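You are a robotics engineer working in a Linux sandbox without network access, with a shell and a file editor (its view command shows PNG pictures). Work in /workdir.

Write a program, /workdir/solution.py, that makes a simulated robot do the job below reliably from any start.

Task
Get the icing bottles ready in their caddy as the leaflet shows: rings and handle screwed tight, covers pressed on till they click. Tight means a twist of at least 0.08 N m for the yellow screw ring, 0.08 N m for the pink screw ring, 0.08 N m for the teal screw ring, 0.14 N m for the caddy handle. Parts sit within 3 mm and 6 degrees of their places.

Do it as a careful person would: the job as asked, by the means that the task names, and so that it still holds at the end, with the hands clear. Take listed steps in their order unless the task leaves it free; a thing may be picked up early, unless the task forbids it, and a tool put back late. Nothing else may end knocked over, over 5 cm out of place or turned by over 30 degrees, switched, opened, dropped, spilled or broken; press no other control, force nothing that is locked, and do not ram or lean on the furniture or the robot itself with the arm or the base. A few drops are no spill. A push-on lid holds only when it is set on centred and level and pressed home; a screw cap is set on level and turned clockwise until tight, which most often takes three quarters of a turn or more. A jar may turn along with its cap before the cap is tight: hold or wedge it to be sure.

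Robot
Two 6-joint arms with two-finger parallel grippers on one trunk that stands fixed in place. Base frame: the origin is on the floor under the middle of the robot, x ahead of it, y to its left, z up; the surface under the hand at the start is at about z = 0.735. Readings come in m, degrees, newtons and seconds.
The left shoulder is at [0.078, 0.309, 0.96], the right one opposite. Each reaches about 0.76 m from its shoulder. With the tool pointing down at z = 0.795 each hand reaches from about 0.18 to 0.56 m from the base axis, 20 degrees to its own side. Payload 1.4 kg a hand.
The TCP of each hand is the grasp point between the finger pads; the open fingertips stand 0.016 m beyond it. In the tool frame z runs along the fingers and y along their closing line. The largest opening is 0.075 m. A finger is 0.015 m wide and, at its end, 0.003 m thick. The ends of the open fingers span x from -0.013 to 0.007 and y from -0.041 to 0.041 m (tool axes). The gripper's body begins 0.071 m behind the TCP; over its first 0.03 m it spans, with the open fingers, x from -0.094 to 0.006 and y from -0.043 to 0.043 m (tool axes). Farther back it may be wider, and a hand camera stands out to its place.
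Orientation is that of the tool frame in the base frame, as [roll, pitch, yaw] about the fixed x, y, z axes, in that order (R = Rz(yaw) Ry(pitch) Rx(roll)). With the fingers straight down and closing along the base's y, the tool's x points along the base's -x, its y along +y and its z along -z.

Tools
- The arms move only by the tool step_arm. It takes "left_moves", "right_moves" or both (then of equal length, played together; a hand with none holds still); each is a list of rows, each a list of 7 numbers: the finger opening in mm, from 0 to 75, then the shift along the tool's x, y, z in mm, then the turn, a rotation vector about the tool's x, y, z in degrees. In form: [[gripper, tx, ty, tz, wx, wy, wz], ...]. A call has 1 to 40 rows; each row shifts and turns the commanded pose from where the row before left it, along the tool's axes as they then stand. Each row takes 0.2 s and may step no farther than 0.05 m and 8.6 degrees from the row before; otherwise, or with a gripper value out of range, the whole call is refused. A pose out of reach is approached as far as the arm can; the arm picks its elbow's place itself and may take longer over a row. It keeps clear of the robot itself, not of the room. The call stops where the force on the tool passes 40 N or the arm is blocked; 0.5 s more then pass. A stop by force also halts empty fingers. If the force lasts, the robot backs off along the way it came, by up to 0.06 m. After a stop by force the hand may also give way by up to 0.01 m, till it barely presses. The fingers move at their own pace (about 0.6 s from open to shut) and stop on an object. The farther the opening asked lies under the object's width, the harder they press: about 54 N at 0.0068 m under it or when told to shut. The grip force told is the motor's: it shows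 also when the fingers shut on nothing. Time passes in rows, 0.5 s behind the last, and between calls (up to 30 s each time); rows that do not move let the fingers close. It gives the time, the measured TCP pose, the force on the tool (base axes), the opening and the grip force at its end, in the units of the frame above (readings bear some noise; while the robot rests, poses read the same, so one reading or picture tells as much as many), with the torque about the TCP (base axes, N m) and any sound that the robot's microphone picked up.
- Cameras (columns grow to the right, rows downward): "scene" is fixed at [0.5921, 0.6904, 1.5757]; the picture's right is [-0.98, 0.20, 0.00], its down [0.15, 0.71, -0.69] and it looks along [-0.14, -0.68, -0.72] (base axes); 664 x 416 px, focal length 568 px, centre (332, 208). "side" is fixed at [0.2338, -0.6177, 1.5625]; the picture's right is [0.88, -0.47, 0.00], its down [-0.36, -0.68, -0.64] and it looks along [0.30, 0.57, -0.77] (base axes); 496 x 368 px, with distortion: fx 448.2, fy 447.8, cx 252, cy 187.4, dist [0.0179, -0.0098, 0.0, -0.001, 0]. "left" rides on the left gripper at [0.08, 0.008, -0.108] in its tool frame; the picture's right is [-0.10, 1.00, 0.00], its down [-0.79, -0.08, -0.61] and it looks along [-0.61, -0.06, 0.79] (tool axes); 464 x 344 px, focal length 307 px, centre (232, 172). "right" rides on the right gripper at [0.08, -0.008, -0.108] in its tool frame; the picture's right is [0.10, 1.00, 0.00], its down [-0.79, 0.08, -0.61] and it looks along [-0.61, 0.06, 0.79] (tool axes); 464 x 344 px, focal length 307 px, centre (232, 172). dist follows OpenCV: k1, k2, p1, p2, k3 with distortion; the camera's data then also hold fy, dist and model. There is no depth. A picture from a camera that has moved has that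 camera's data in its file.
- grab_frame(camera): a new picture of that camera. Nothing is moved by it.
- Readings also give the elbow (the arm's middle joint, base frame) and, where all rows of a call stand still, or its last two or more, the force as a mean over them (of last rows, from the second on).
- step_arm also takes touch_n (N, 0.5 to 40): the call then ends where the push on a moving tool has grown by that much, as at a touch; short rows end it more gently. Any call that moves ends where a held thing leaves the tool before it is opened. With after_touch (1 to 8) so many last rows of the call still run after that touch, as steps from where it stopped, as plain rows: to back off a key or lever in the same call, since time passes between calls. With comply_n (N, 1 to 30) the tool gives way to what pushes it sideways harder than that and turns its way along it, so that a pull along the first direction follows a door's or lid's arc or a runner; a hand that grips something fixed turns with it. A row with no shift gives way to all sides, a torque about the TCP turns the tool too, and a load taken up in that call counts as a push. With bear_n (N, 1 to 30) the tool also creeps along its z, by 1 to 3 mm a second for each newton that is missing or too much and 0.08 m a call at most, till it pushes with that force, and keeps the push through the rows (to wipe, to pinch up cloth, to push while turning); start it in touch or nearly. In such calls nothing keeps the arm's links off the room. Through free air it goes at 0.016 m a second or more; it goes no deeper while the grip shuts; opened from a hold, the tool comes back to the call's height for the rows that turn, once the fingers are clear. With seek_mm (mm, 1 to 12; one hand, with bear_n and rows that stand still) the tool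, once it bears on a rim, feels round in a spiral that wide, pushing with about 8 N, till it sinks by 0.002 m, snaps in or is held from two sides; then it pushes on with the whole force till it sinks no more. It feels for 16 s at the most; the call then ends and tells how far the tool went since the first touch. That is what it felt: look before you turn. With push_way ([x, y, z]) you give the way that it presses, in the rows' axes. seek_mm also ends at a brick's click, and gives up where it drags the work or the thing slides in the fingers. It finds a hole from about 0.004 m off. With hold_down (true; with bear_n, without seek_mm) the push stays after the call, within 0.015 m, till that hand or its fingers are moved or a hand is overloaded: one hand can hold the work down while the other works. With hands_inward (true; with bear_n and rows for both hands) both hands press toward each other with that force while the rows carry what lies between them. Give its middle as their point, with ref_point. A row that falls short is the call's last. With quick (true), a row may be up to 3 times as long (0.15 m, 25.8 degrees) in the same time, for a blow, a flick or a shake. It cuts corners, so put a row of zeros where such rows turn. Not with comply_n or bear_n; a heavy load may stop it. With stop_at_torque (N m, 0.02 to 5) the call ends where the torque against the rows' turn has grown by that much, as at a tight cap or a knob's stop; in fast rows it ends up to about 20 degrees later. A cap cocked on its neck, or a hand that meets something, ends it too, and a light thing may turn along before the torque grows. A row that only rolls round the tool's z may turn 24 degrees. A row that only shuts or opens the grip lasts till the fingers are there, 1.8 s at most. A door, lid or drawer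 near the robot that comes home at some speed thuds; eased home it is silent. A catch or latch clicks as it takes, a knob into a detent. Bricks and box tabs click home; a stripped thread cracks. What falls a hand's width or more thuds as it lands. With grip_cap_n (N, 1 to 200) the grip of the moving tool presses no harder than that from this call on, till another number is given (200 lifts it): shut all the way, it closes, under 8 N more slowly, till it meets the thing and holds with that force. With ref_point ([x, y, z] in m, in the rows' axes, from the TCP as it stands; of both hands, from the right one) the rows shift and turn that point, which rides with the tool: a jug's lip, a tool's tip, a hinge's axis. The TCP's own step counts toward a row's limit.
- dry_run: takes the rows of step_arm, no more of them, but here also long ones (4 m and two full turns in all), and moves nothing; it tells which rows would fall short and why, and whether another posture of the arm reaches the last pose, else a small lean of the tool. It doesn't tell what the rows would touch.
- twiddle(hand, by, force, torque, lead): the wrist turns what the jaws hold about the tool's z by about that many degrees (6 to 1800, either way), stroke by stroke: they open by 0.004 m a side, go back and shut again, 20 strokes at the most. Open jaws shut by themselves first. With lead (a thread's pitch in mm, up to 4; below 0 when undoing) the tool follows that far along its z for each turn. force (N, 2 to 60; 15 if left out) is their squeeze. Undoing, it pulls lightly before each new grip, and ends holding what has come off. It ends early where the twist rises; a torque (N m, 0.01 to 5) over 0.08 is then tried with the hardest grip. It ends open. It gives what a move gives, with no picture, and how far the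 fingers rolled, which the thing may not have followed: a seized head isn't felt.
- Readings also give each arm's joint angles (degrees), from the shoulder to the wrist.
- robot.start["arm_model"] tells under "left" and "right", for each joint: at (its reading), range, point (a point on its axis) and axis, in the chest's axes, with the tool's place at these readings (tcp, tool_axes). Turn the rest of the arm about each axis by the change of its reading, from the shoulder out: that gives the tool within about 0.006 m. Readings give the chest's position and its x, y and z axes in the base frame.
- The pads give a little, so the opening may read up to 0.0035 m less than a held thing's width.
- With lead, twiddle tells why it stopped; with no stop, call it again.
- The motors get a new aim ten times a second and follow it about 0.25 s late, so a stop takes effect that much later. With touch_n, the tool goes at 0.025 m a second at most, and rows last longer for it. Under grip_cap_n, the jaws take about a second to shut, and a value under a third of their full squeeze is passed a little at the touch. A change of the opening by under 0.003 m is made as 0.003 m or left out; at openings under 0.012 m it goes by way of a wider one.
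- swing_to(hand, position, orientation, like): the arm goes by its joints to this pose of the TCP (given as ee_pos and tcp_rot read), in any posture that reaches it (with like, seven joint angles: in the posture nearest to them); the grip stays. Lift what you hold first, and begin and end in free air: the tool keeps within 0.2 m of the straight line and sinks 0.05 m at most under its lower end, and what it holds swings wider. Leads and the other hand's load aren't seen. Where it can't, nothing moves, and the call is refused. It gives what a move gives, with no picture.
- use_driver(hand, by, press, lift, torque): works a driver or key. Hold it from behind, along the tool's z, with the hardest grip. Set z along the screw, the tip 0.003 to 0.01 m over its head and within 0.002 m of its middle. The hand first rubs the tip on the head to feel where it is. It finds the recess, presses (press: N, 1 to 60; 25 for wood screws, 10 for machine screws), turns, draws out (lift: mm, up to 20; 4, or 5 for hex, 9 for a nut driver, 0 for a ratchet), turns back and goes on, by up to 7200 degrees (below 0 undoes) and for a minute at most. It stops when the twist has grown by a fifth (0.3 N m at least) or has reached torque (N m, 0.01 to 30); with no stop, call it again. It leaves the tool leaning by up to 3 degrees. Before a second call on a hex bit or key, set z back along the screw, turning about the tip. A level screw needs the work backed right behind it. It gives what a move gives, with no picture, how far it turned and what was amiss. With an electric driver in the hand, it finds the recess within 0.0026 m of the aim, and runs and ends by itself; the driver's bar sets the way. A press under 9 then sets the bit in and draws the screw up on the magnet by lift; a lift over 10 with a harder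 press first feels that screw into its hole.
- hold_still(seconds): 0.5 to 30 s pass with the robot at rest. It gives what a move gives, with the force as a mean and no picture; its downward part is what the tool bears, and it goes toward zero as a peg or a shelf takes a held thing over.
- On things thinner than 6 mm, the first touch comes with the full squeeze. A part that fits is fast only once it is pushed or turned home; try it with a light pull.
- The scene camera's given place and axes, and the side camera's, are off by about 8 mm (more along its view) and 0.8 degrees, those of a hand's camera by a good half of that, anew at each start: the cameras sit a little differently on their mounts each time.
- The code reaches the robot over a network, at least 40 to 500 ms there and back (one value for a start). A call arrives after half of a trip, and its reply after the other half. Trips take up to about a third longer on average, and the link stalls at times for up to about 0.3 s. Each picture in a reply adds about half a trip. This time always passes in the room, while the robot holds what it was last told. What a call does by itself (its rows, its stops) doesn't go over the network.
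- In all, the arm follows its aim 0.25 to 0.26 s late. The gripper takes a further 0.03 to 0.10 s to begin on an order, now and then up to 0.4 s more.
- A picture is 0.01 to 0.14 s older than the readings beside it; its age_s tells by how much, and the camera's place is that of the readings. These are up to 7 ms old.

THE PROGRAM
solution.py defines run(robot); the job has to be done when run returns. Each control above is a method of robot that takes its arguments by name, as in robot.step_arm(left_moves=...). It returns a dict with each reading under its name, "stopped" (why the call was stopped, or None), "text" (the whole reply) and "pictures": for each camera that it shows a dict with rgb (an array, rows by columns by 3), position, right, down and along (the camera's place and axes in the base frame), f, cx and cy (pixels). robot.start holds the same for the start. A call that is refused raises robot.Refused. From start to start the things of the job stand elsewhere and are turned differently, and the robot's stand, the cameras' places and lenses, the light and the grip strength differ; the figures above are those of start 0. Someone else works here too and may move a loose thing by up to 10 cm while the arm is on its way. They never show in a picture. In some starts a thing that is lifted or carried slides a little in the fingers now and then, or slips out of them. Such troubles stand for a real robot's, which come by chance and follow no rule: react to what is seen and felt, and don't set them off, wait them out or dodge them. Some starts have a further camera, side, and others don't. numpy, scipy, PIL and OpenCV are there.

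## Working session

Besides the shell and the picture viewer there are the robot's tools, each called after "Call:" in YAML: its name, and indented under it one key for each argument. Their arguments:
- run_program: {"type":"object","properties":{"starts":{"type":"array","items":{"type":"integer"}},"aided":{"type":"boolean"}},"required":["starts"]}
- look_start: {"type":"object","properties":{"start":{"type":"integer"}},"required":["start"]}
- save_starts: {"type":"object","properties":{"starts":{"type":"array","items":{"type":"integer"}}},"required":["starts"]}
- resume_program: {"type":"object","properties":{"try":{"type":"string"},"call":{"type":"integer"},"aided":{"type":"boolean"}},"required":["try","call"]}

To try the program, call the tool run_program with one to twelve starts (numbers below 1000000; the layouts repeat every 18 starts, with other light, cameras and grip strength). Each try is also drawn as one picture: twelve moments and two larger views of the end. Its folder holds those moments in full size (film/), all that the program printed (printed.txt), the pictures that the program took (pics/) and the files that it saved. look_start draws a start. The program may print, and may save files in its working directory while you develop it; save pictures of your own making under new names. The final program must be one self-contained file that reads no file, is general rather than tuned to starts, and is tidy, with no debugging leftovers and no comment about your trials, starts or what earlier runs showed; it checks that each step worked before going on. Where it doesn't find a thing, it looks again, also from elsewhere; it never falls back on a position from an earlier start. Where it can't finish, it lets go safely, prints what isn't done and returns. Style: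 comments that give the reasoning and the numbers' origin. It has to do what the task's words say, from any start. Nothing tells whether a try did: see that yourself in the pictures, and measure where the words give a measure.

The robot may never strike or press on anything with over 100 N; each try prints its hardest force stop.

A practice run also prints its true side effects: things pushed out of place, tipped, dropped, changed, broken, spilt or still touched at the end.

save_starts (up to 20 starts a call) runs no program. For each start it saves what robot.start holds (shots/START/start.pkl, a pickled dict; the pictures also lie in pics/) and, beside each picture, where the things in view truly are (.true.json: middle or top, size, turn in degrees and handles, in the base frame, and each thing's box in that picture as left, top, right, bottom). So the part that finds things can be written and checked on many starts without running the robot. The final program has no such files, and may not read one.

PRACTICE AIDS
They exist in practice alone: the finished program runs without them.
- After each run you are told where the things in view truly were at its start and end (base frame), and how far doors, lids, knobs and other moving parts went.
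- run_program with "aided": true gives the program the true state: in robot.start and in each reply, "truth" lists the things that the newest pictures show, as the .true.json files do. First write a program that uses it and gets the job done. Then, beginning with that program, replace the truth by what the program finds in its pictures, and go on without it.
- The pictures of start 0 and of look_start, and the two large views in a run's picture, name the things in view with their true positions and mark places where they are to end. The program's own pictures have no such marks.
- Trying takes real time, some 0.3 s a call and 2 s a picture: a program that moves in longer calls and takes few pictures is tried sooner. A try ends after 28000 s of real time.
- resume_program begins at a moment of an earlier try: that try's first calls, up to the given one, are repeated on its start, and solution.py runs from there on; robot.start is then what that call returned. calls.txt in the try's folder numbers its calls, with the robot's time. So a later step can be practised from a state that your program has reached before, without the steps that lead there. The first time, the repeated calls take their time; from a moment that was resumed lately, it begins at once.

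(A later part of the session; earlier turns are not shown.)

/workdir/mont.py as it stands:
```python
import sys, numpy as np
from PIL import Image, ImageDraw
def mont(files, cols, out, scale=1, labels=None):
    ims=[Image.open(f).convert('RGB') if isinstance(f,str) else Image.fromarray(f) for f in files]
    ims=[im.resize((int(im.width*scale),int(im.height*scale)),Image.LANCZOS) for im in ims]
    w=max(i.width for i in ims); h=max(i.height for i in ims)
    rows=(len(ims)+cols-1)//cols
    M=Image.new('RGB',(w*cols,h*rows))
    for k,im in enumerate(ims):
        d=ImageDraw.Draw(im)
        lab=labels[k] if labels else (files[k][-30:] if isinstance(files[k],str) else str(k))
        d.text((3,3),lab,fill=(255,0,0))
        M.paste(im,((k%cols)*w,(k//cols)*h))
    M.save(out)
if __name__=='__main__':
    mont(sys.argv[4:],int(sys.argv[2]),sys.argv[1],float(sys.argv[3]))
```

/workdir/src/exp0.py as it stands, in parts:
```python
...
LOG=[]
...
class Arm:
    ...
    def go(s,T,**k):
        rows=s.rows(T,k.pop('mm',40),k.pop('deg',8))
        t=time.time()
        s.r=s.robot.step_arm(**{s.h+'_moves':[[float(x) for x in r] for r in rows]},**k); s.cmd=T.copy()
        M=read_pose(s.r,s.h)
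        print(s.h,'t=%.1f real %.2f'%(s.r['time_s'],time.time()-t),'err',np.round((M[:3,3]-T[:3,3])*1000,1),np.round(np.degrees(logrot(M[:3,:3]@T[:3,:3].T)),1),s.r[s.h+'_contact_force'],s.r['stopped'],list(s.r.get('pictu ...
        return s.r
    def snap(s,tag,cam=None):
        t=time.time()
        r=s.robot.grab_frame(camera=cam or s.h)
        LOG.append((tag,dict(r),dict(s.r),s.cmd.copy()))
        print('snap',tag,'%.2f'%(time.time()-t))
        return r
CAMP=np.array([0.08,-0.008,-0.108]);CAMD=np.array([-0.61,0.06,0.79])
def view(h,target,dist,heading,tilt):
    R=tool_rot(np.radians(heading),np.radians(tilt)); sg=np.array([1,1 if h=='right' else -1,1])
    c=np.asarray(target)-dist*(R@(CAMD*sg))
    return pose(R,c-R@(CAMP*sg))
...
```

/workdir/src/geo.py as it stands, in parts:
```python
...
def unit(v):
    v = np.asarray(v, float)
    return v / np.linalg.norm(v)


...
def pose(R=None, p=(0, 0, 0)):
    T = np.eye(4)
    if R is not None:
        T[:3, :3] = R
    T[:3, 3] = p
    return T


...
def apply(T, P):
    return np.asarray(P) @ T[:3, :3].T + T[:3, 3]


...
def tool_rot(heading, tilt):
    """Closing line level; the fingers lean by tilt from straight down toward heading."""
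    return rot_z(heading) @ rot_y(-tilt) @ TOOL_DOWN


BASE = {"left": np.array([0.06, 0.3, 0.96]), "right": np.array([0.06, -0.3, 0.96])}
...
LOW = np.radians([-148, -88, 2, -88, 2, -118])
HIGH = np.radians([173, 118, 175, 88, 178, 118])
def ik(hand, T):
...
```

View /workdir/tmp/a.png

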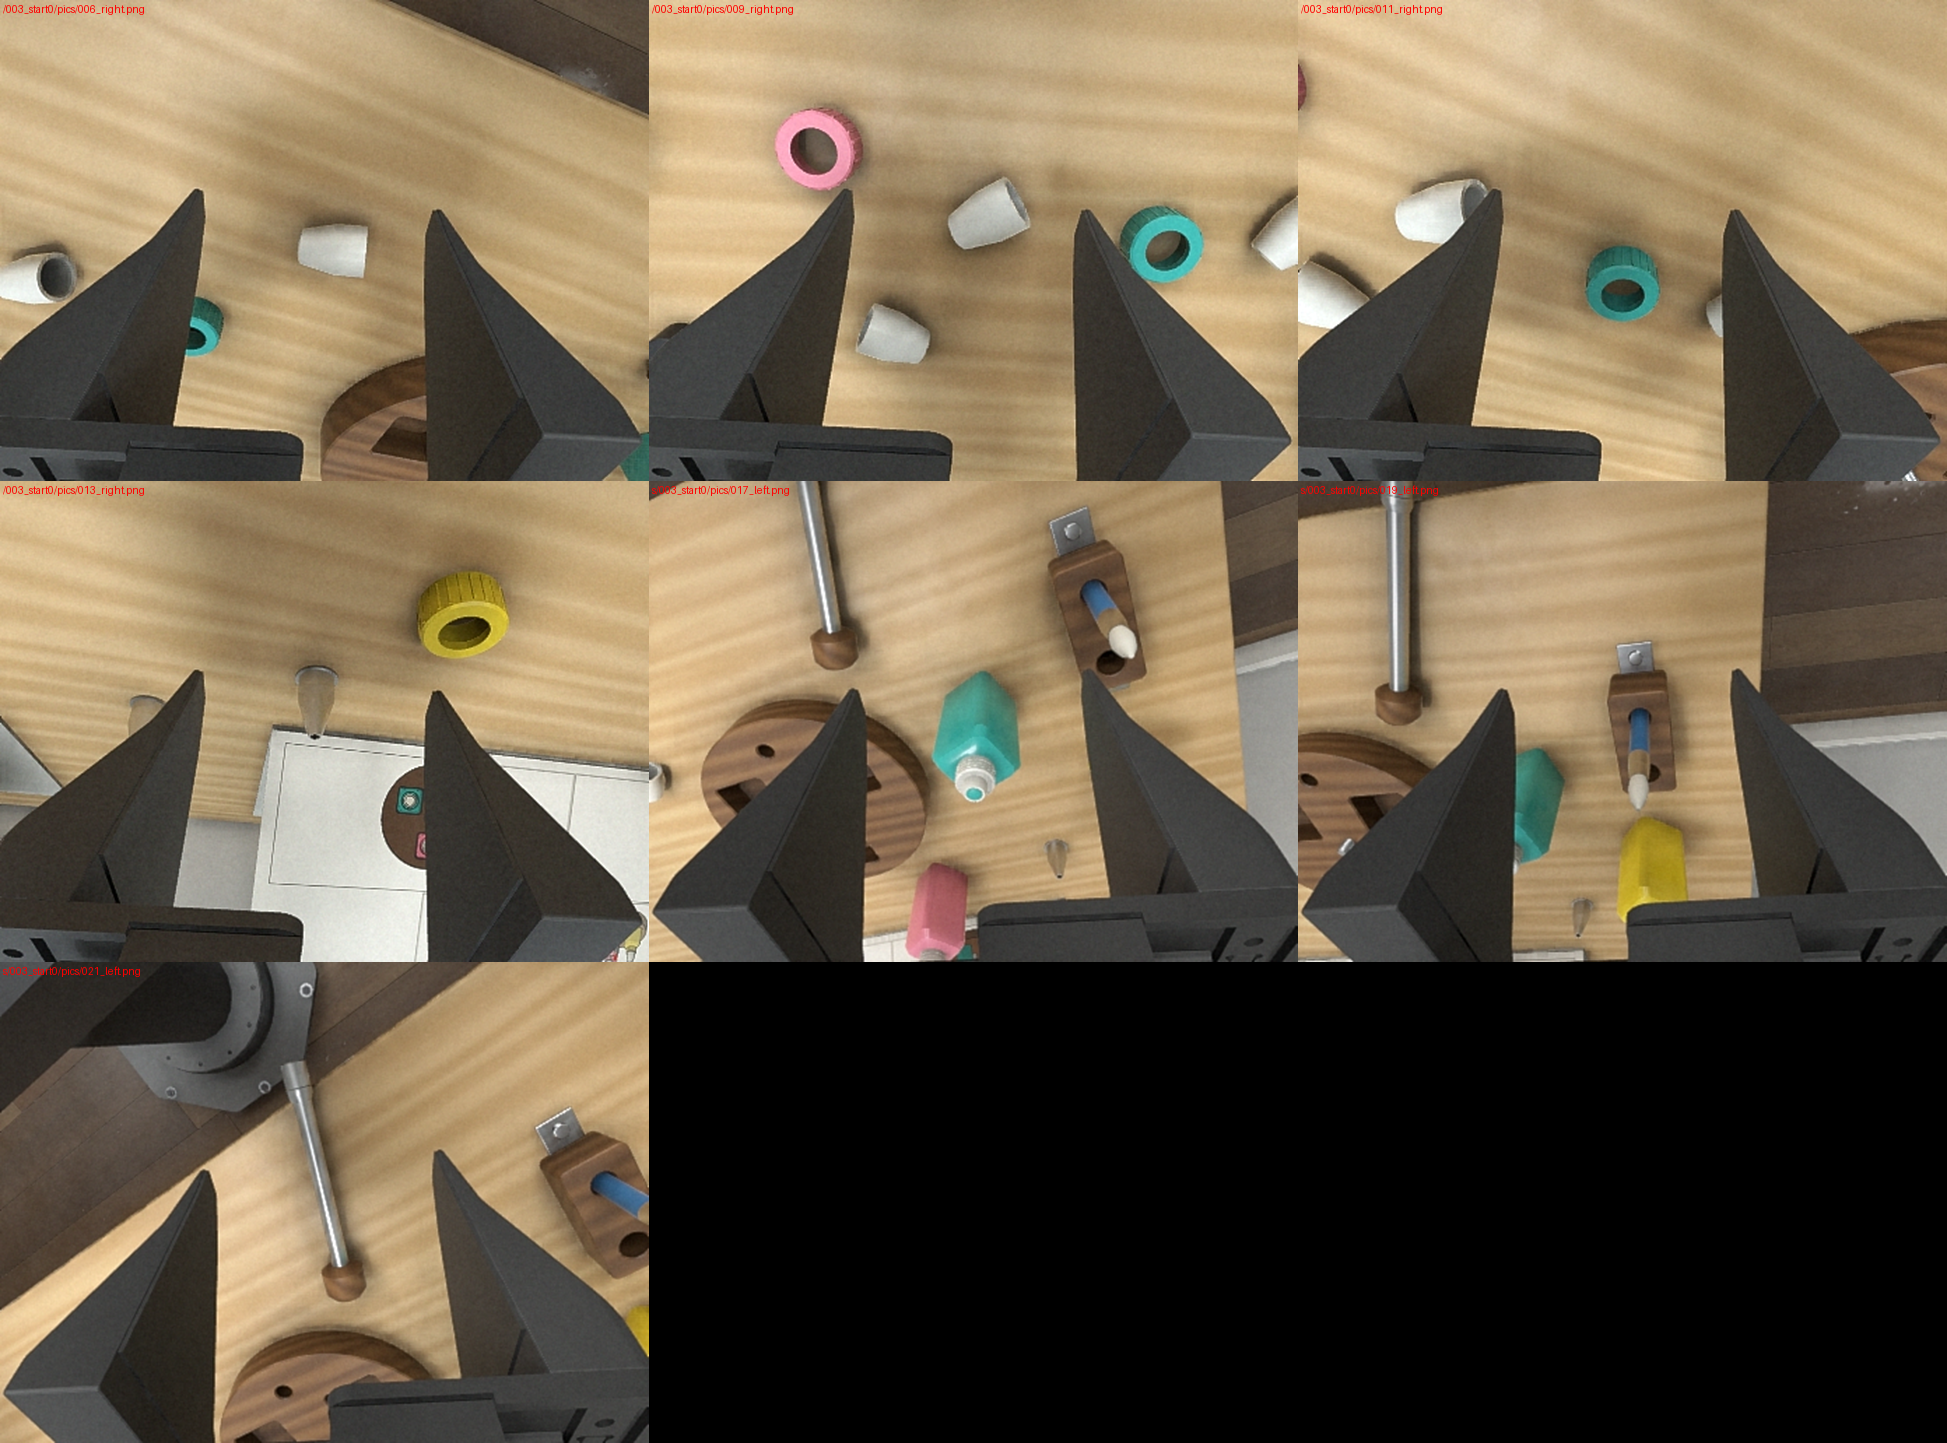

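```bash
cd /workdir && python3 - <<'E'
s=open('src/exp0.py').read()
open('src/expbase.py','w').write(s[:s.index('def view(')])
E
cat > src/exp1.py <<'E'
def cam_in_tool(h):
    sg=1 if h=='right' else -1
    along=unit([-0.6093,0.0595*sg,0.7907]); right=unit([0.0975*sg,0.9952,0]); right=unit(right-along*(right@along))
    return pose(np.column_stack([right,np.cross(along,right),along]),(0.08,-0.008*sg,-0.108))
def view(h,target,dist,heading,tilt,px=(232,110)):
    R=tool_rot(np.radians(heading),np.radians(tilt)); C=cam_in_tool(h)
    d=R@C[:3,:3]@unit([(px[0]-232)/307,(px[1]-172)/307,1])
    return pose(R,np.asarray(target)-dist*d-R@C[:3,3])
def ok(h,T):
    q=ik(h,T)
    return q is not None and (q>LOW+0.05).all() and (q<HIGH-0.05).all() and q[2]>np.radians(30)
def things(r):
    return r['truth']
def run(robot):
    A={h:Arm(robot,h) for h in('left','right')}
    tr=robot.start['truth']; print(type(tr))
    tr=tr if isinstance(tr,list) else tr['things']
    get=lambda n:[np.array(t['centre']) for t in tr if t['name']==n]
    cad=get('bottle caddy')[0]
    def clear(h,T):
        pts=[apply(T,p) for p in [(0,0.04,0.016),(0,-0.04,0.016),(0,0,0.016),(0.08,0,-0.108),(0.05,0,-0.12),(-0.09,0,-0.07),(0,0,-0.07)]]
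        for p in pts:
            if p[2]<0.77: return False
            for t in tr:
                rad=max(t['size'][:2])/2+0.04 if t['tilt']<20 else t['size'][2]/2+0.04
                if np.linalg.norm(p[:2]-t['centre'][:2])<rad and p[2]<t['foot_top_z'][1]+0.03: return False
        return True
    def goto(h,T):
        a=A[h]; z=0.91
        if np.linalg.norm(a.cmd[:3,3]-T[:3,3])>0.02:
            if a.cmd[2,3]<z: U=a.cmd.copy(); U[2,3]=z; a.go(U)
            if T[2,3]<z: U=T.copy(); U[2,3]=z; a.go(U)
        a.go(T)
    def look(h,tag,tg,dists,hds,tilts,px=(232,90)):
        az=np.degrees(np.arctan2(tg[1]-BASE[h][1],tg[0]-BASE[h][0]))
        for hd in hds:
            for tl in tilts:
                for d in dists:
                    T=view(h,tg,d,az+hd,tl,px)
                    U=T.copy();U[2,3]=max(U[2,3],0.91)
                    if ok(h,T) and ok(h,U) and clear(h,T):
                        goto(h,T); A[h].snap('%s_%d_%d_%d'%(tag,hd,tl,d*1000)); break
    home={'left':pose(tool_rot(0,0),(0.25,0.42,1.0)),'right':pose(tool_rot(0,0),(0.25,-0.42,1.0))}
    for h in A: A[h].go(home[h])
    for h in A: A[h].snap('home','scene'); A[h].snap('home','side')
    D=np.arange(0.09,0.4,0.01)
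    h='right'
    look(h,'leaf',cad*[0,0,0]+(get('nozzle brush')[0]+(0.45,-0.2,0.12)),np.arange(0.25,0.5,0.02),[0],[45,60],(232,110))
    look(h,'caddy',cad,np.arange(0.2,0.4,0.02),[-30,0,30],[0,30],(232,80))
    look(h,'caddyc',cad+(0,0,0.012),D,[0],[-10,15,45],(232,80))
    for i,p in enumerate(get('piping nozzle')):
        if p[1]<0: look(h,'noz%d'%i,p,D,[0],[0,40])
    for i,p in enumerate(get('nozzle cover')):
        if p[1]<0: look(h,'cov%d'%i,p,D,[0],[0,40])
    look(h,'ring',get('pink screw ring')[0],D,[0],[-10,20,45])
    goto(h,home[h])
    h='left'
    look(h,'leaf',(get('nozzle brush')[0]+(0.45,-0.15,0.12)),np.arange(0.25,0.5,0.02),[0],[45,60],(232,110))
    look(h,'caddy',cad,np.arange(0.2,0.4,0.02),[-30,0,30],[10],(232,80))
    look(h,'yb',get('yellow icing bottle')[0]+(0,0,0.04),D,[0],[0,30,60,75])
    look(h,'yb2',get('yellow icing bottle')[0],np.arange(0.18,0.4,0.02),[-30,20],[30,55],(232,130))
    look(h,'brush',get('nozzle brush')[0],np.arange(0.15,0.4,0.02),[0],[0,35],(232,130))
    look(h,'handle',get('caddy handle')[0],np.arange(0.15,0.4,0.02),[-40,0,40],[0,30],(232,100))
    goto(h,home[h])
    # one hand seen by the other
    A['left'].go(pose(tool_rot(np.radians(-50),np.radians(60)),(0.45,0.04,0.98)))
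    for hd,tl,d in[(50,50,0.26),(70,30,0.26),(30,60,0.3)]:
        T=view('right',(0.41,0.08,0.99),d,hd,tl,(232,90))
        if ok('right',T): A['right'].go(T); A['right'].snap('hand'); A['left'].snap('hand'); A['left'].snap('hand','scene')
    A['left'].g=0; A['left'].go(A['left'].cmd);A['left'].go(A['left'].cmd);A['left'].snap('shut'); A['right'].snap('shut')
    pickle.dump(LOG,open('log.pkl','wb'))
E
cat src/geo.py src/expbase.py src/exp1.py > solution.py
```

```text
(no output)
```

Call:
run_program:
  starts: [12,1,3]
  aided: true

```text
start 12: the program ran to its end; ended at 211 s after 177 calls; force stops 0; side effects: none; picture: runs/004_start12/film.png
truly, at the start (base frame, m): bottle caddy middle [0.332, 0.055, 0.756], turned 63.0 degrees; yellow icing bottle middle [0.5, 0.26, 0.786], turned 151.0 degrees; piping nozzle middle [0.428, -0.252, 0.752], turned 38.0 degrees; pink icing bottle middle [0.522, 0.071, 0.786], turned 168.0 degrees; piping nozzle middle [0.531, -0.158, 0.752], turned 162.0 degrees; teal icing bottle middle [0.627, 0.027, 0.786], turned 156.0 degrees; piping nozzle middle [0.317, -0.284, 0.752], turned -115.0 degrees; nozzle brush middle [0.341, 0.245, 0.796], turned -90.0 degrees; yellow screw ring middle [0.308, -0.379, 0.743], turned -177.0 degrees; nozzle cover middle [0.42, -0.339, 0.746], turned 176.0 degrees; pink screw ring middle [0.275, -0.176, 0.743], turned -139.0 degrees; nozzle cover middle [0.481, -0.3, 0.746], turned 39.0 degrees; teal screw ring middle [0.585, -0.127, 0.743], turned -24.0 degrees; nozzle cover middle [0.54, -0.04, 0.746], turned -110.0 degrees; caddy handle middle [0.381, 0.293, 0.747], turned 155.0 degrees; white guide ring middle [0.335, -0.47, 0.743], turned -90.0 degrees
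truly, at the end (base frame, m): bottle caddy middle [0.332, 0.055, 0.756], turned 63.0 degrees; yellow icing bottle middle [0.5, 0.26, 0.786], turned 151.0 degrees; piping nozzle middle [0.428, -0.252, 0.752], turned 38.0 degrees; pink icing bottle middle [0.522, 0.071, 0.786], turned 168.0 degrees; piping nozzle middle [0.531, -0.158, 0.752], turned 162.0 degrees; teal icing bottle middle [0.627, 0.027, 0.786], turned 156.0 degrees; piping nozzle middle [0.317, -0.284, 0.752], turned -115.0 degrees; nozzle brush middle [0.341, 0.245, 0.796], turned -90.0 degrees; yellow screw ring middle [0.308, -0.379, 0.743], turned -177.0 degrees; nozzle cover middle [0.42, -0.339, 0.746], turned 176.0 degrees; pink screw ring middle [0.275, -0.176, 0.743], turned -139.0 degrees; nozzle cover middle [0.481, -0.3, 0.746], turned 39.0 degrees; teal screw ring middle [0.585, -0.127, 0.743], turned -24.0 degrees; nozzle cover middle [0.54, -0.04, 0.746], turned -110.0 degrees; caddy handle middle [0.381, 0.293, 0.747], turned 155.0 degrees; icing bottle leaflet middle [0.78, 0.039, 0.868], turned -90.0 degrees
 -2.3] None []
left t=166.3 real 1.38 err [ 4.  -7.  -0.1] [-1.8 -2.   1.3] [-1.3, -0.7, -0.8] None []
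left t=167.3 real 0.62 err [-1.7 -5.1  6. ] [-1.5 -0.3  0.3] [-0.7, -0.6, 0.7] None []
snap handle_-40_0_289 0.64
left t=168.7 real 0.96 err [-2.  -5.  -1.1] [-1.5 -0.2  0.3] [-2.4, -0.1, -0.4] None []
left t=170.2 real 1.41 err [-5.8  2.9 -1.4] [1.7 3.1 1.5] [1.1, -0.1, 0.5] None []
left t=171.6 real 1.67 err [-5.4 -0.   5.4] [0.3 2.2 0.5] [0.2, -1.2, 0.6] None []
snap handle_-40_30_209 0.66
left t=173.4 real 1.22 err [ 7.2  3.3 -4.5] [ 0.8 -0.7  0.6] [0.5, -0.4, -1.3] None []
left t=175.6 real 1.93 err [ 2.3 -1.   1.9] [-1.7 -1.5 -1.8] [-2.2, 1.0, -1.1] None []
left t=176.6 real 0.82 err [-0.8 -1.1  7.3] [-1.3 -0.5 -0.5] [-1.2, 0.4, 0.3] None []
snap handle_0_0_289 0.60
left t=178.0 real 0.88 err [-1.1 -1.2  0.4] [-1.3 -0.4 -0.5] [-2.4, 0.7, -1.0] None []
left t=179.6 real 0.89 err [-6.2 -1.2  1.9] [-0.1  1.8 -0.4] [0.2, -0.6, 1.3] None []
left t=180.8 real 1.39 err [-7.9 -1.5  2.8] [-0.1  2.  -0.4] [0.4, 0.7, 0.7] None []
snap handle_0_30_269 0.55
left t=182.3 real 1.51 err [ 8.1 -1.4  1.3] [-0.1 -2.3 -0.5] [-0.2, -0.5, -1.6] None []
left t=184.5 real 2.52 err [4.4 0.4 1.3] [ 0.5 -2.  -2.1] [-1.8, -1.1, -0.1] None []
left t=185.7 real 1.35 err [-8.1 -0.8  7. ] [ 0.3  1.7 -1. ] [0.3, 0.0, 1.1] None []
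snap handle_40_0_209 0.55
left t=187.3 real 0.82 err [ 7.3 -0.4 -6.3] [ 0.5 -1.5 -0.9] [-0.2, 0.2, -0.2] None []
left t=188.9 real 1.38 err [-5.2 -5.5  0.9] [-1.6  3.2 -2.8] [2.1, -0.5, -0.2] None []
left t=190.1 real 0.97 err [-6.5  0.2  5.3] [-0.4  1.8 -0.7] [-0.4, -0.1, 0.2] None []
snap handle_40_30_289 0.82
left t=191.6 real 0.75 err [ 2.2 -4.  -3.1] [-1.4 -0.2 -0.7] [0.1, 0.3, -1.1] None []
left t=193.8 real 1.20 err [ 3.   2.3 -0.9] [ 2.  -1.3  2.8] [-1.3, -0.9, -0.9] None []
left t=196.8 real 2.10 err [-7.6  9.8 -4.1] [1.5 2.5 1.7] [-1.2, 0.8, 0.1] None []
right t=199.9 real 2.06 err [ -2.6   4.  -12.5] [-2.2  6.6  1.1] [-0.8, -1.5, -2.0] None []
snap hand 0.65
snap hand 1.07
snap hand 1.10
right t=202.8 real 2.24 err [13.9 19.  -3.9] [ 2.5 -0.  -2.4] [-2.9, -1.9, -2.2] None []
snap hand 1.14
snap hand 0.99
snap hand 1.22
right t=206.4 real 2.35 err [ -4.5  13.1 -17.2] [-3.3  5.3  2.7] [0.5, 1.5, 0.7] None []
snap hand 0.71
snap hand 0.78
snap hand 0.87
left t=209.0 real 1.72 err [-1.8  5.7  2.8] [0.5 0.5 1.6] [-0.9, -0.1, 0.3] None []
left t=210.0 real 1.08 err [-1.8  5.6  2.8] [0.5 0.5 1.5] [-1.2, 0.6, -0.9] None []
snap shut 0.65
snap shut 0.77

start 1: the program ran to its end; ended at 161 s after 169 calls; force stops 0; side effects: none; picture: runs/004_start1/film.png
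truly, at the start (base frame, m): bottle caddy middle [0.44, 0.035, 0.756], turned -90.0 degrees; yellow icing bottle middle [0.593, 0.101, 0.786], turned -18.0 degrees; piping nozzle middle [0.471, -0.196, 0.752], turned -153.0 degrees; pink icing bottle middle [0.424, -0.13, 0.786], turned -127.0 degrees; piping nozzle middle [0.239, -0.212, 0.752], turned -127.0 degrees; teal icing bottle middle [0.574, -0.069, 0.786], turned -88.0 degrees; piping nozzle middle [0.304, -0.107, 0.752], turned -91.0 degrees; nozzle brush middle [0.341, 0.295, 0.796], turned -90.0 degrees; yellow screw ring middle [0.296, 0.056, 0.743], turned 115.0 degrees; nozzle cover middle [0.471, -0.245, 0.746], turned -129.0 degrees; pink screw ring middle [0.35, -0.202, 0.743], turned -102.0 degrees; nozzle cover middle [0.263, -0.062, 0.746], turned 38.0 degrees; teal screw ring middle [0.395, -0.275, 0.743], turned -119.0 degrees; nozzle cover middle [0.54, -0.231, 0.746], turned 147.0 degrees; caddy handle middle [0.412, 0.2, 0.747], turned -8.0 degrees; white guide ring middle [0.335, -0.42, 0.743], turned -90.0 degrees
truly, at the end (base frame, m): bottle caddy middle [0.44, 0.035, 0.756], turned -90.0 degrees; yellow icing bottle middle [0.593, 0.101, 0.786], turned -18.0 degrees; piping nozzle middle [0.471, -0.196, 0.752], turned -153.0 degrees; pink icing bottle middle [0.424, -0.13, 0.786], turned -127.0 degrees; piping nozzle middle [0.239, -0.212, 0.752], turned -127.0 degrees; teal icing bottle middle [0.574, -0.069, 0.786], turned -88.0 degrees; piping nozzle middle [0.304, -0.107, 0.752], turned -91.0 degrees; nozzle brush middle [0.341, 0.295, 0.796], turned -90.0 degrees; yellow screw ring middle [0.296, 0.056, 0.743], turned 115.0 degrees; nozzle cover middle [0.471, -0.245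, 0.746], turned -129.0 degrees; pink screw ring middle [0.35, -0.202, 0.743], turned -102.0 degrees; nozzle cover middle [0.263, -0.062, 0.746], turned 38.0 degrees; teal screw ring middle [0.395, -0.275, 0.743], turned -119.0 degrees; nozzle cover middle [0.54, -0.231, 0.746], turned 147.0 degrees; caddy handle middle [0.412, 0.2, 0.747], turned -8.0 degrees; icing bottle leaflet middle [0.77, 0.104, 0.868], turned -86.0 degrees
ft t=124.9 real 1.70 err [12.3 -1.2 57.1] [-1.   0.7  2. ] [-2.6, 2.0, -2.4] None []
left t=125.9 real 0.59 err [-6.4  4.1 70.4] [0.4 4.7 1. ] [1.3, 0.0, 0.5] None []
snap handle_-40_0_209 0.47
left t=127.0 real 0.78 err [14.7 -2.6 62. ] [-1.1  0.1  0.9] [-2.4, 0.4, -0.8] None []
left t=128.3 real 1.06 err [-0.3  6.6 55.4] [2.3 7.  1.8] [2.3, 0.3, 0.4] None []
left t=129.5 real 0.92 err [-4.3  2.9 68.4] [0.9 4.9 0.7] [-0.2, 0.5, 1.0] None []
snap handle_-40_30_229 0.60
left t=130.8 real 0.86 err [12.5  2.4 52.2] [0.9 3.3 0.6] [-0.1, 0.3, -0.7] None []
left t=132.8 real 1.32 err [ 7.2  1.  58.2] [-1.8  1.9 -1.3] [-3.6, 1.4, -2.2] None []
left t=133.9 real 0.65 err [-0.2  2.5 66.6] [-1.   3.9 -0.4] [0.5, -0.3, 0.3] None []
snap handle_0_0_209 0.44
left t=135.0 real 0.63 err [16.9 -1.8 55.4] [-1.9  0.1 -0.4] [-2.9, 1.1, -1.0] None []
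left t=136.3 real 0.91 err [-4.2  3.7 55.3] [ 1.   7.2 -0.7] [1.9, -0.2, 0.6] None []
left t=137.5 real 1.17 err [-8.1  2.8 63.3] [ 0.6  5.6 -0.7] [-0.1, 0.1, 0.3] None []
snap handle_0_30_209 0.49
left t=138.9 real 0.96 err [10.1 -1.5 52.1] [-0.   3.4 -0.6] [-0.2, -0.6, -1.1] None []
left t=140.8 real 1.59 err [11.2 -0.7 57.6] [-0.   0.9 -2.3] [-2.9, -0.1, -2.7] None []
left t=141.8 real 0.58 err [-7.6  2.2 66.9] [ 0.7  4.8 -1.1] [0.4, -0.2, 0.6] None []
snap handle_40_0_209 0.52
left t=142.9 real 0.66 err [13.3 -1.7 52.8] [-0.1  0.5 -1.1] [-2.3, 0.4, -2.1] None []
left t=144.2 real 1.27 err [-5.8 -0.6 55.3] [-0.2  7.6 -1.9] [1.2, -1.3, 0.9] None []
left t=145.4 real 0.93 err [-4.9  2.9 66.3] [-0.1  5.1 -0.7] [-1.0, 0.1, 0.8] None []
snap handle_40_30_229 0.42
left t=146.7 real 1.00 err [12.  -5.5 48.9] [-0.9  3.3 -0.8] [0.1, 0.0, -1.1] None []
left t=148.6 real 1.27 err [ 33.2 -51.7  44.6] [ 3.3 -4.   6.7] [-1.7, -0.6, -2.3] None []
left t=151.5 real 1.88 err [ 58.2 -23.   36.7] [ 3.1 -0.5  6.9] [-1.7, 1.4, -1.2] None []
right t=154.3 real 2.48 err [-18.4   6.9  45.7] [-0.5 -0.4  1. ] [-0.7, -2.2, -2.4] None []
snap hand 0.72
snap hand 0.44
snap hand 0.61
right t=155.9 real 1.55 err [-15.9  18.3  54.4] [ 5.2 -7.  -3.6] [-2.8, -1.9, -3.4] None []
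snap hand 0.51
snap hand 0.36
snap hand 0.54
right t=158.2 real 2.08 err [-18.8  23.4  27.6] [ 0.  -3.8  1.1] [0.7, 2.1, 1.1] None []
snap hand 0.45
snap hand 0.40
snap hand 0.59
left t=159.8 real 0.83 err [ 61.  -25.7  41.1] [ 2.6 -1.8  6.5] [-2.4, 0.8, -0.2] None []
left t=160.6 real 0.47 err [ 61.1 -25.7  41.2] [ 2.6 -1.8  6.4] [-0.9, 1.7, -0.4] None []
snap shut 0.43
snap shut 0.42

start 3: the program ran to its end; ended at 172 s after 137 calls; force stops 0; side effects: none; picture: runs/004_start3/film.png
truly, at the start (base frame, m): bottle caddy middle [0.427, 0.005, 0.756], turned -85.0 degrees; yellow icing bottle middle [0.338, 0.195, 0.786], turned -12.0 degrees; piping nozzle middle [0.494, 0.18, 0.752], turned 108.0 degrees; pink icing bottle middle [0.271, 0.083, 0.786], turned 63.0 degrees; piping nozzle middle [0.519, -0.311, 0.752], turned 51.0 degrees; teal icing bottle middle [0.418, 0.198, 0.786], turned 119.0 degrees; piping nozzle middle [0.564, 0.107, 0.752], turned -172.0 degrees; nozzle brush middle [0.341, 0.295, 0.796], turned -90.0 degrees; yellow screw ring middle [0.496, -0.147, 0.743], turned 180.0 degrees; nozzle cover middle [0.608, -0.079, 0.746], turned -95.0 degrees; pink screw ring middle [0.307, -0.264, 0.743], turned -118.0 degrees; nozzle cover middle [0.413, -0.181, 0.746], turned 24.0 degrees; teal screw ring middle [0.283, -0.072, 0.743], turned -73.0 degrees; nozzle cover middle [0.361, -0.177, 0.746], turned -4.0 degrees; caddy handle middle [0.604, 0.203, 0.747], turned 119.0 degrees; white guide ring middle [0.335, -0.42, 0.743], turned -90.0 degrees
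truly, at the end (base frame, m): bottle caddy middle [0.427, 0.005, 0.756], turned -85.0 degrees; yellow icing bottle middle [0.338, 0.195, 0.786], turned -12.0 degrees; piping nozzle middle [0.494, 0.18, 0.752], turned 108.0 degrees; pink icing bottle middle [0.271, 0.083, 0.786], turned 63.0 degrees; piping nozzle middle [0.519, -0.311, 0.752], turned 51.0 degrees; teal icing bottle middle [0.418, 0.198, 0.786], turned 119.0 degrees; piping nozzle middle [0.564, 0.107, 0.752], turned -172.0 degrees; nozzle brush middle [0.341, 0.295, 0.796], turned -90.0 degrees; yellow screw ring middle [0.496, -0.147, 0.743], turned 180.0 degrees; nozzle cover middle [0.608, -0.079, 0.746], turned -95.0 degrees; pink screw ring middle [0.307, -0.264, 0.743], turned -118.0 degrees; nozzle cover middle [0.413, -0.181, 0.746], turned 24.0 degrees; teal screw ring middle [0.283, -0.072, 0.743], turned -73.0 degrees; nozzle cover middle [0.361, -0.177, 0.746], turned -4.0 degrees; caddy handle middle [0.604, 0.203, 0.747], turned 119.0 degrees; icing bottle leaflet middle [0.762, 0.043, 0.868], turned -92.0 degrees
ne []
snap yb2_20_55_319 0.67
left t=127.0 real 1.28 err [-0.1 -0.  48.1] [-0.   1.2  0.2] [0.4, 0.3, -1.8] None []
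left t=128.2 real 1.35 err [-114.   -67.9   52.6] [  1.5 -45.3   2.6] [-1.0, -1.2, -0.1] None []
left t=129.2 real 0.77 err [-115.1  -71.5   57.6] [  1.  -44.6   0.1] [-0.9, -0.8, -0.1] None []
snap brush_0_0_249 0.87
left t=130.8 real 1.04 err [-116.6  -75.1   53.6] [  0.1 -44.7  -0.4] [0.6, 0.6, -1.0] None []
left t=131.8 real 1.02 err [-101.8  -79.8   55. ] [ -0.8 -10.6  -0.8] [0.7, -0.3, -1.1] None []
left t=132.8 real 0.90 err [-101.4  -79.4  122.6] [ -0.8 -10.8  -0.5] [0.8, 0.6, -0.9] None []
snap brush_0_35_209 0.64
left t=134.6 real 0.99 err [-112.5  -83.8  119.3] [ -2.3 -11.   -1.1] [0.5, 0.7, -1.7] None []
left t=137.1 real 1.83 err [-113.6  -72.4  183.5] [ -0.5 -13.4   2.7] [-2.3, 0.2, -2.7] None []
left t=138.5 real 1.52 err [-110.5  -70.6  187.8] [  0.7 -10.    1.1] [-0.4, -0.1, 0.5] None []
snap handle_-40_30_209 0.69
left t=140.5 real 1.66 err [-109.2  -73.1  185. ] [ -0.7 -14.1   0.9] [-1.3, 1.4, -2.0] None []
left t=142.5 real 1.61 err [-119.1  -74.9  171.4] [ 0.1 -9.8 -2.8] [2.0, -0.7, 0.6] None []
left t=144.0 real 0.85 err [-111.1  -73.1  181.5] [ 0.3 -9.5 -0.7] [0.0, -0.2, 1.4] None []
snap handle_0_30_209 0.65
left t=146.0 real 1.32 err [-110.3  -78.1  172. ] [ -1.1 -12.3  -0.9] [0.2, 0.7, -1.6] None []
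left t=148.0 real 1.19 err [-117.4  -75.4  182.7] [ -1.5 -12.2  -2.3] [-2.7, 2.4, -2.0] None []
left t=149.5 real 0.95 err [-110.1  -72.6  178.5] [ 0.7 -9.2  0.1] [1.5, -1.4, 1.0] None []
snap handle_40_30_209 0.59
left t=151.4 real 1.54 err [-112.9  -79.1  183.9] [ -2.6 -13.9  -0.5] [-2.9, 2.2, -1.0] None []
left t=153.8 real 2.07 err [   6.9 -168.4  108.8] [  1.8 -25.7  13.8] [0.0, -0.1, 1.5] None []
left t=156.8 real 2.17 err [  56.2 -104.6  175. ] [  3.4 -20.2  14.1] [-2.9, 2.6, -2.8] None []
right t=159.9 real 1.90 err [-12.6  -8.9  -9.8] [-0.9  2.8 -0.1] [-1.0, -2.1, -1.7] None []
snap hand 0.72
snap hand 0.91
snap hand 1.07
right t=162.5 real 1.08 err [-47.7 -11.7 -33.6] [ 17.2  -9.3 -19.4] [-2.1, -1.7, -1.6] None []
snap hand 0.74
snap hand 0.59
snap hand 1.00
right t=166.3 real 1.70 err [-31.8  45.8 -43.4] [ 14.4  -8.3 -15.6] [0.6, -0.4, 1.2] None []
snap hand 0.73
snap hand 0.62
snap hand 0.90
left t=169.4 real 1.25 err [  58.4 -109.   187.1] [  2.2 -22.2  13.4] [-0.9, 0.9, -1.1] None []
left t=170.4 real 0.85 err [  58.4 -109.1  187.1] [  2.1 -22.2  13.4] [-0.7, 1.2, -1.1] None []
snap shut 0.62
snap shut 0.64
```

```bash
cd /workdir; ls runs
```

```text
002_start4
003_start0
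004_start1
004_start12
004_start3
```

```bash
cd /workdir; python3 - <<'E'
import re
for s in (1,3):
    L=open(f'runs/004_start{s}/printed.txt').read().split('\n')
    prev=0
    for i,l in enumerate(L):
        m=re.search(r'err \[([^\]]*)\]',l)
        if m:
            e=max(abs(float(x)) for x in m.group(1).split())
            if e>25 and prev<25: print(s,*L[i-3:i+2],sep='\n')
            prev=e
E
python3 - <<'E'
import pickle,sys
sys.path.insert(0,'/workdir')
from mont import mont
L=pickle.load(open('/workdir/runs/004_start12/log.pkl','rb'))
print([ (i,l[0]) for i,l in enumerate(L)])
print(L[5][1]['truth'][:2], L[5][1]['taken'])
ims=[list(l[1]['pictures'].values())[0]['rgb'][::-1,::-1] for l in L]
mont(ims[4:20],4,'/workdir/tmp/a.png',1.05,['%d %s'%(i,l[0]) for i,l in enumerate(L)][4:20])
mont(ims[20:36],4,'/workdir/tmp/b.png',1.05,['%d %s'%(i,l[0]) for i,l in enumerate(L)][20:36])
mont(ims[36:52],4,'/workdir/tmp/c.png',1.05,['%d %s'%(i,l[0]) for i,l in enumerate(L)][36:52])
E
```

```text
1
snap noz2_0_0_189 0.45
right t=38.9 real 1.02 err [  2.1   3.4 -11. ] [ 0.9 -0.2 -0.1] [-0.1, -0.4, -1.2] None []
right t=40.4 real 1.40 err [-6.  -4.2 -2.3] [-1.2  2.5 -0.4] [1.0, 1.4, 0.8] None []
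right t=41.6 real 0.95 err [-2.5 -1.6 26.3] [-0.1  0.9 -0.3] [-0.3, 1.2, 1.6] None []
snap noz2_0_40_199 0.71
1
right t=41.6 real 0.95 err [-2.5 -1.6 26.3] [-0.1  0.9 -0.3] [-0.3, 1.2, 1.6] None []
snap noz2_0_40_199 0.71
right t=42.9 real 0.99 err [ 5.3  4.8 22.2] [ 1.8 -1.5  0.1] [0.7, -0.5, -1.3] None []
right t=44.8 real 1.38 err [11.8  4.4 26.1] [ 1.6 -4.3  1.3] [-3.2, -1.2, -0.8] None []
right t=46.0 real 0.82 err [-3.7  2.1 34.8] [0.9 0.3 0.8] [0.7, -0.5, -0.7] None []
1
snap cov0_0_0_199 0.48
right t=47.3 real 0.77 err [ 5.3  2.7 17.9] [ 1.1 -1.4  0.8] [-1.3, -1.2, -1.2] None []
right t=48.8 real 1.28 err [-9.5  0.5 17.5] [-0.2  3.7  1. ] [1.2, 0.0, 0.1] None []
right t=50.0 real 0.68 err [-4.8 -0.  27.1] [-0.   2.   0.8] [0.2, -0.4, 0.4] None []
snap cov0_0_40_209 0.44
1
right t=50.0 real 0.68 err [-4.8 -0.  27.1] [-0.   2.   0.8] [0.2, -0.4, 0.4] None []
snap cov0_0_40_209 0.44
right t=51.3 real 0.69 err [ 6.8  0.7 20. ] [ 0.5 -1.8  0.7] [0.0, 0.3, -1.2] None []
right t=53.4 real 1.30 err [ 6.4 -0.6 25.1] [ 1.2 -2.2  0.5] [-1.6, -0.8, -1.8] None []
right t=54.6 real 0.90 err [ 0.4 -6.  33.2] [-0.9 -0.3  0.5] [0.3, 0.2, 1.0] None []
1
snap cov1_0_0_199 0.45
right t=55.9 real 0.73 err [ 4.3 -1.2 15.6] [-0.2 -0.9  0.7] [-0.6, -0.4, -0.8] None []
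right t=57.4 real 1.00 err [-1.9 -6.1 24.3] [-2.1  0.8 -0.5] [0.4, 0.1, 0.7] None []
right t=58.7 real 0.90 err [-2.3 -4.5 28.7] [-0.7  0.2 -0.4] [-0.3, 0.5, 1.5] None []
snap cov1_0_40_219 0.62
1
snap cov1_0_40_219 0.62
right t=60.1 real 0.77 err [ 1.3 -0.9 21.3] [ 0.3 -0.7 -0.3] [-0.5, -0.2, -1.1] None []
right t=62.3 real 1.67 err [-11.2   0.5  21.9] [0.2 0.9 1.9] [-2.8, -0.1, -0.1] None []
right t=63.7 real 0.86 err [ 1.   2.5 32.4] [ 0.3 -0.3  1.4] [0.0, 0.5, 0.7] None []
snap cov2_0_40_219 0.47
1
snap cov2_0_40_219 0.47
right t=65.0 real 0.93 err [ 5.7  1.1 20.1] [ 0.3 -1.5  1. ] [-0.8, 0.1, -2.3] None []
right t=66.9 real 1.40 err [ 4.2 -2.4 23.6] [ 1.  -2.2  0.4] [-1.9, -1.3, -0.7] None []
right t=68.1 real 0.79 err [-0.9 -3.5 33.9] [0.2 0.2 0.4] [-0.4, -0.4, 0.7] None []
snap ring_0_-10_199 0.43
1
snap ring_0_-10_199 0.43
right t=69.4 real 1.12 err [ 2.7 -2.7 11.4] [ 0.3 -0.3  0.4] [0.1, 0.2, 0.0] None []
right t=70.7 real 1.49 err [-7.7 -6.6 23.7] [-1.   2.6  0.2] [1.1, 0.2, 1.1] None []
right t=71.9 real 1.11 err [-5.4 -4.9 31.8] [-0.6  1.6  0.2] [-0.2, -0.2, 0.8] None []
snap ring_0_20_179 0.48
1
snap ring_0_20_179 0.48
right t=73.2 real 1.04 err [ 9.4 -0.5 17.7] [ 0.4 -1.5  0.1] [0.0, 0.1, -1.3] None []
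right t=74.5 real 1.19 err [-4.  -4.4 22.9] [-0.9  1.8 -0.1] [-0.2, -0.2, 0.4] None []
right t=75.7 real 1.29 err [-2.5 -4.  51.1] [-0.7  1.2 -0.3] [0.4, -0.5, 1.1] None []
snap ring_0_45_189 0.50
1
right t=78.9 real 1.83 err [ 8.9 20.8 39.8] [ 1.  -4.8  0.3] [-0.2, 0.9, -1.5] None []
left t=81.9 real 2.50 err [-9.  -3.1  0.2] [-0.   0.8 -1.5] [-4.0, -0.2, -1.8] None []
snap leaf_0_45_290 0.67
left t=83.0 real 0.66 err [-17.5   1.3 -46.6] [ 2.   8.6 -1.2] [3.8, -0.3, -1.0] None []
snap leaf_0_60_250 0.39
1
left t=92.5 real 0.55 err [-4.1  5.  11.6] [0.9 0.2 1.2] [0.6, -0.3, 0.7] None []
snap yb_0_30_179 0.47
left t=93.4 real 0.56 err [4.9 1.8 2.8] [ 0.1 -2.   1.2] [-1.9, 0.0, 0.0] None []
left t=94.8 real 1.03 err [-12.5   5.9 -26.5] [2.3 6.2 0.9] [1.4, -1.9, -1.0] None []
left t=95.7 real 0.61 err [-3.7  1.7  5.7] [0.3 1.  0.8] [0.9, -0.5, 1.5] None []
1
snap brush_0_0_249 0.50
left t=119.2 real 0.94 err [-0.   1.5 -3.2] [ 1.  -0.6  0.3] [-2.9, -1.5, -1.5] None []
left t=120.7 real 1.75 err [-2.2  1.9 -0.3] [0.8 5.5 0.7] [0.7, 0.2, 0.2] None []
left t=121.5 real 0.87 err [ 0.1  1.7 67.3] [0.8 4.9 0.7] [1.0, -0.9, 0.8] None []
snap brush_0_35_209 0.50
3
right t=83.3 real 1.65 err [ 6.3  1.8 -1.3] [-0.3 -2.7 -1.6] [-1.5, 0.8, -0.5] None []
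left t=86.7 real 2.90 err [-8.6 -1.2  3.6] [ 0.   0.8 -1.3] [-5.6, 1.5, -1.4] None []
snap leaf_0_45_290 0.93
left t=88.5 real 1.31 err [-16.5   2.7 -46.8] [ 2.   8.3 -1.2] [4.2, 0.1, -0.8] None []
snap leaf_0_60_250 0.65
3
snap yb2_-30_30_299 0.65
left t=112.6 real 1.08 err [-0.6  3.3 -7. ] [0.6 0.5 0.5] [0.5, -1.1, -1.5] None []
left t=114.3 real 0.94 err [2.4 9.4 0.3] [2.8 0.9 1.4] [-0.1, 0.2, 0.8] None []
left t=115.6 real 0.78 err [-3.5  0.1 61.6] [ 0.2  1.4 -0. ] [-1.5, -0.6, 1.1] None []
snap yb2_-30_55_279 0.71
3
snap hand 0.72
snap hand 0.91
snap hand 1.07
right t=162.5 real 1.08 err [-47.7 -11.7 -33.6] [ 17.2  -9.3 -19.4] [-2.1, -1.7, -1.6] None []
snap hand 0.74
[(0, 'home'), (1, 'home'), (2, 'home'), (3, 'home'), (4, 'leaf_0_45_370'), (5, 'leaf_0_60_250'), (6, 'caddy_-30_0_240'), (7, 'caddy_-30_30_200'), (8, 'caddy_0_0_240'), (9, 'caddy_0_30_200'), (10, 'caddy_30_0_240'), (11, 'caddy_30_30_200'), (12, 'caddyc_0_15_179'), (13, 'caddyc_0_45_179'), (14, 'noz0_0_0_189'), (15, 'noz0_0_40_199'), (16, 'noz1_0_40_199'), (17, 'noz2_0_0_189'), (18, 'noz2_0_40_279'), (19, 'cov0_0_0_199'), (20, 'cov0_0_40_199'), (21, 'cov1_0_0_189'), (22, 'cov1_0_40_219'), (23, 'cov2_0_40_199'), (24, 'ring_0_-10_179'), (25, 'ring_0_20_179'), (26, 'leaf_0_45_310'), (27, 'leaf_0_60_250'), (28, 'caddy_-30_10_200'), (29, 'caddy_0_10_200'), (30, 'caddy_30_10_200'), (31, 'yb_0_30_179'), (32, 'yb_0_60_219'), (33, 'yb2_-30_30_239'), (34, 'yb2_-30_55_219'), (35, 'yb2_20_30_239'), (36, 'yb2_20_55_359'), (37, 'brush_0_0_249'), (38, 'brush_0_35_209'), (39, 'handle_-40_0_289'), (40, 'handle_-40_30_209'), (41, 'handle_0_0_289'), (42, 'handle_0_30_269'), (43, 'handle_40_0_209'), (44, 'handle_40_30_289'), (45, 'hand'), (46, 'hand'), (47, 'hand'), (48, 'hand'), (49, 'hand'), (50, 'hand'), (51, 'hand'), (52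, 'hand'), (53, 'hand'), (54, 'shut'), (55, 'shut')]
[{'name': 'bottle caddy', 'centre': [0.332, 0.055, 0.756], 'size': [0.188, 0.191, 0.042], 'yaw': 63.0, 'tilt': 0, 'foot_top_z': [0.735, 0.777]}, {'name': 'yellow icing bottle', 'centre': [0.5, 0.26, 0.786], 'size': [0.044, 0.044, 0.102], 'yaw': 151.0, 'tilt': 0, 'foot_top_z': [0.735, 0.837]}] 
```

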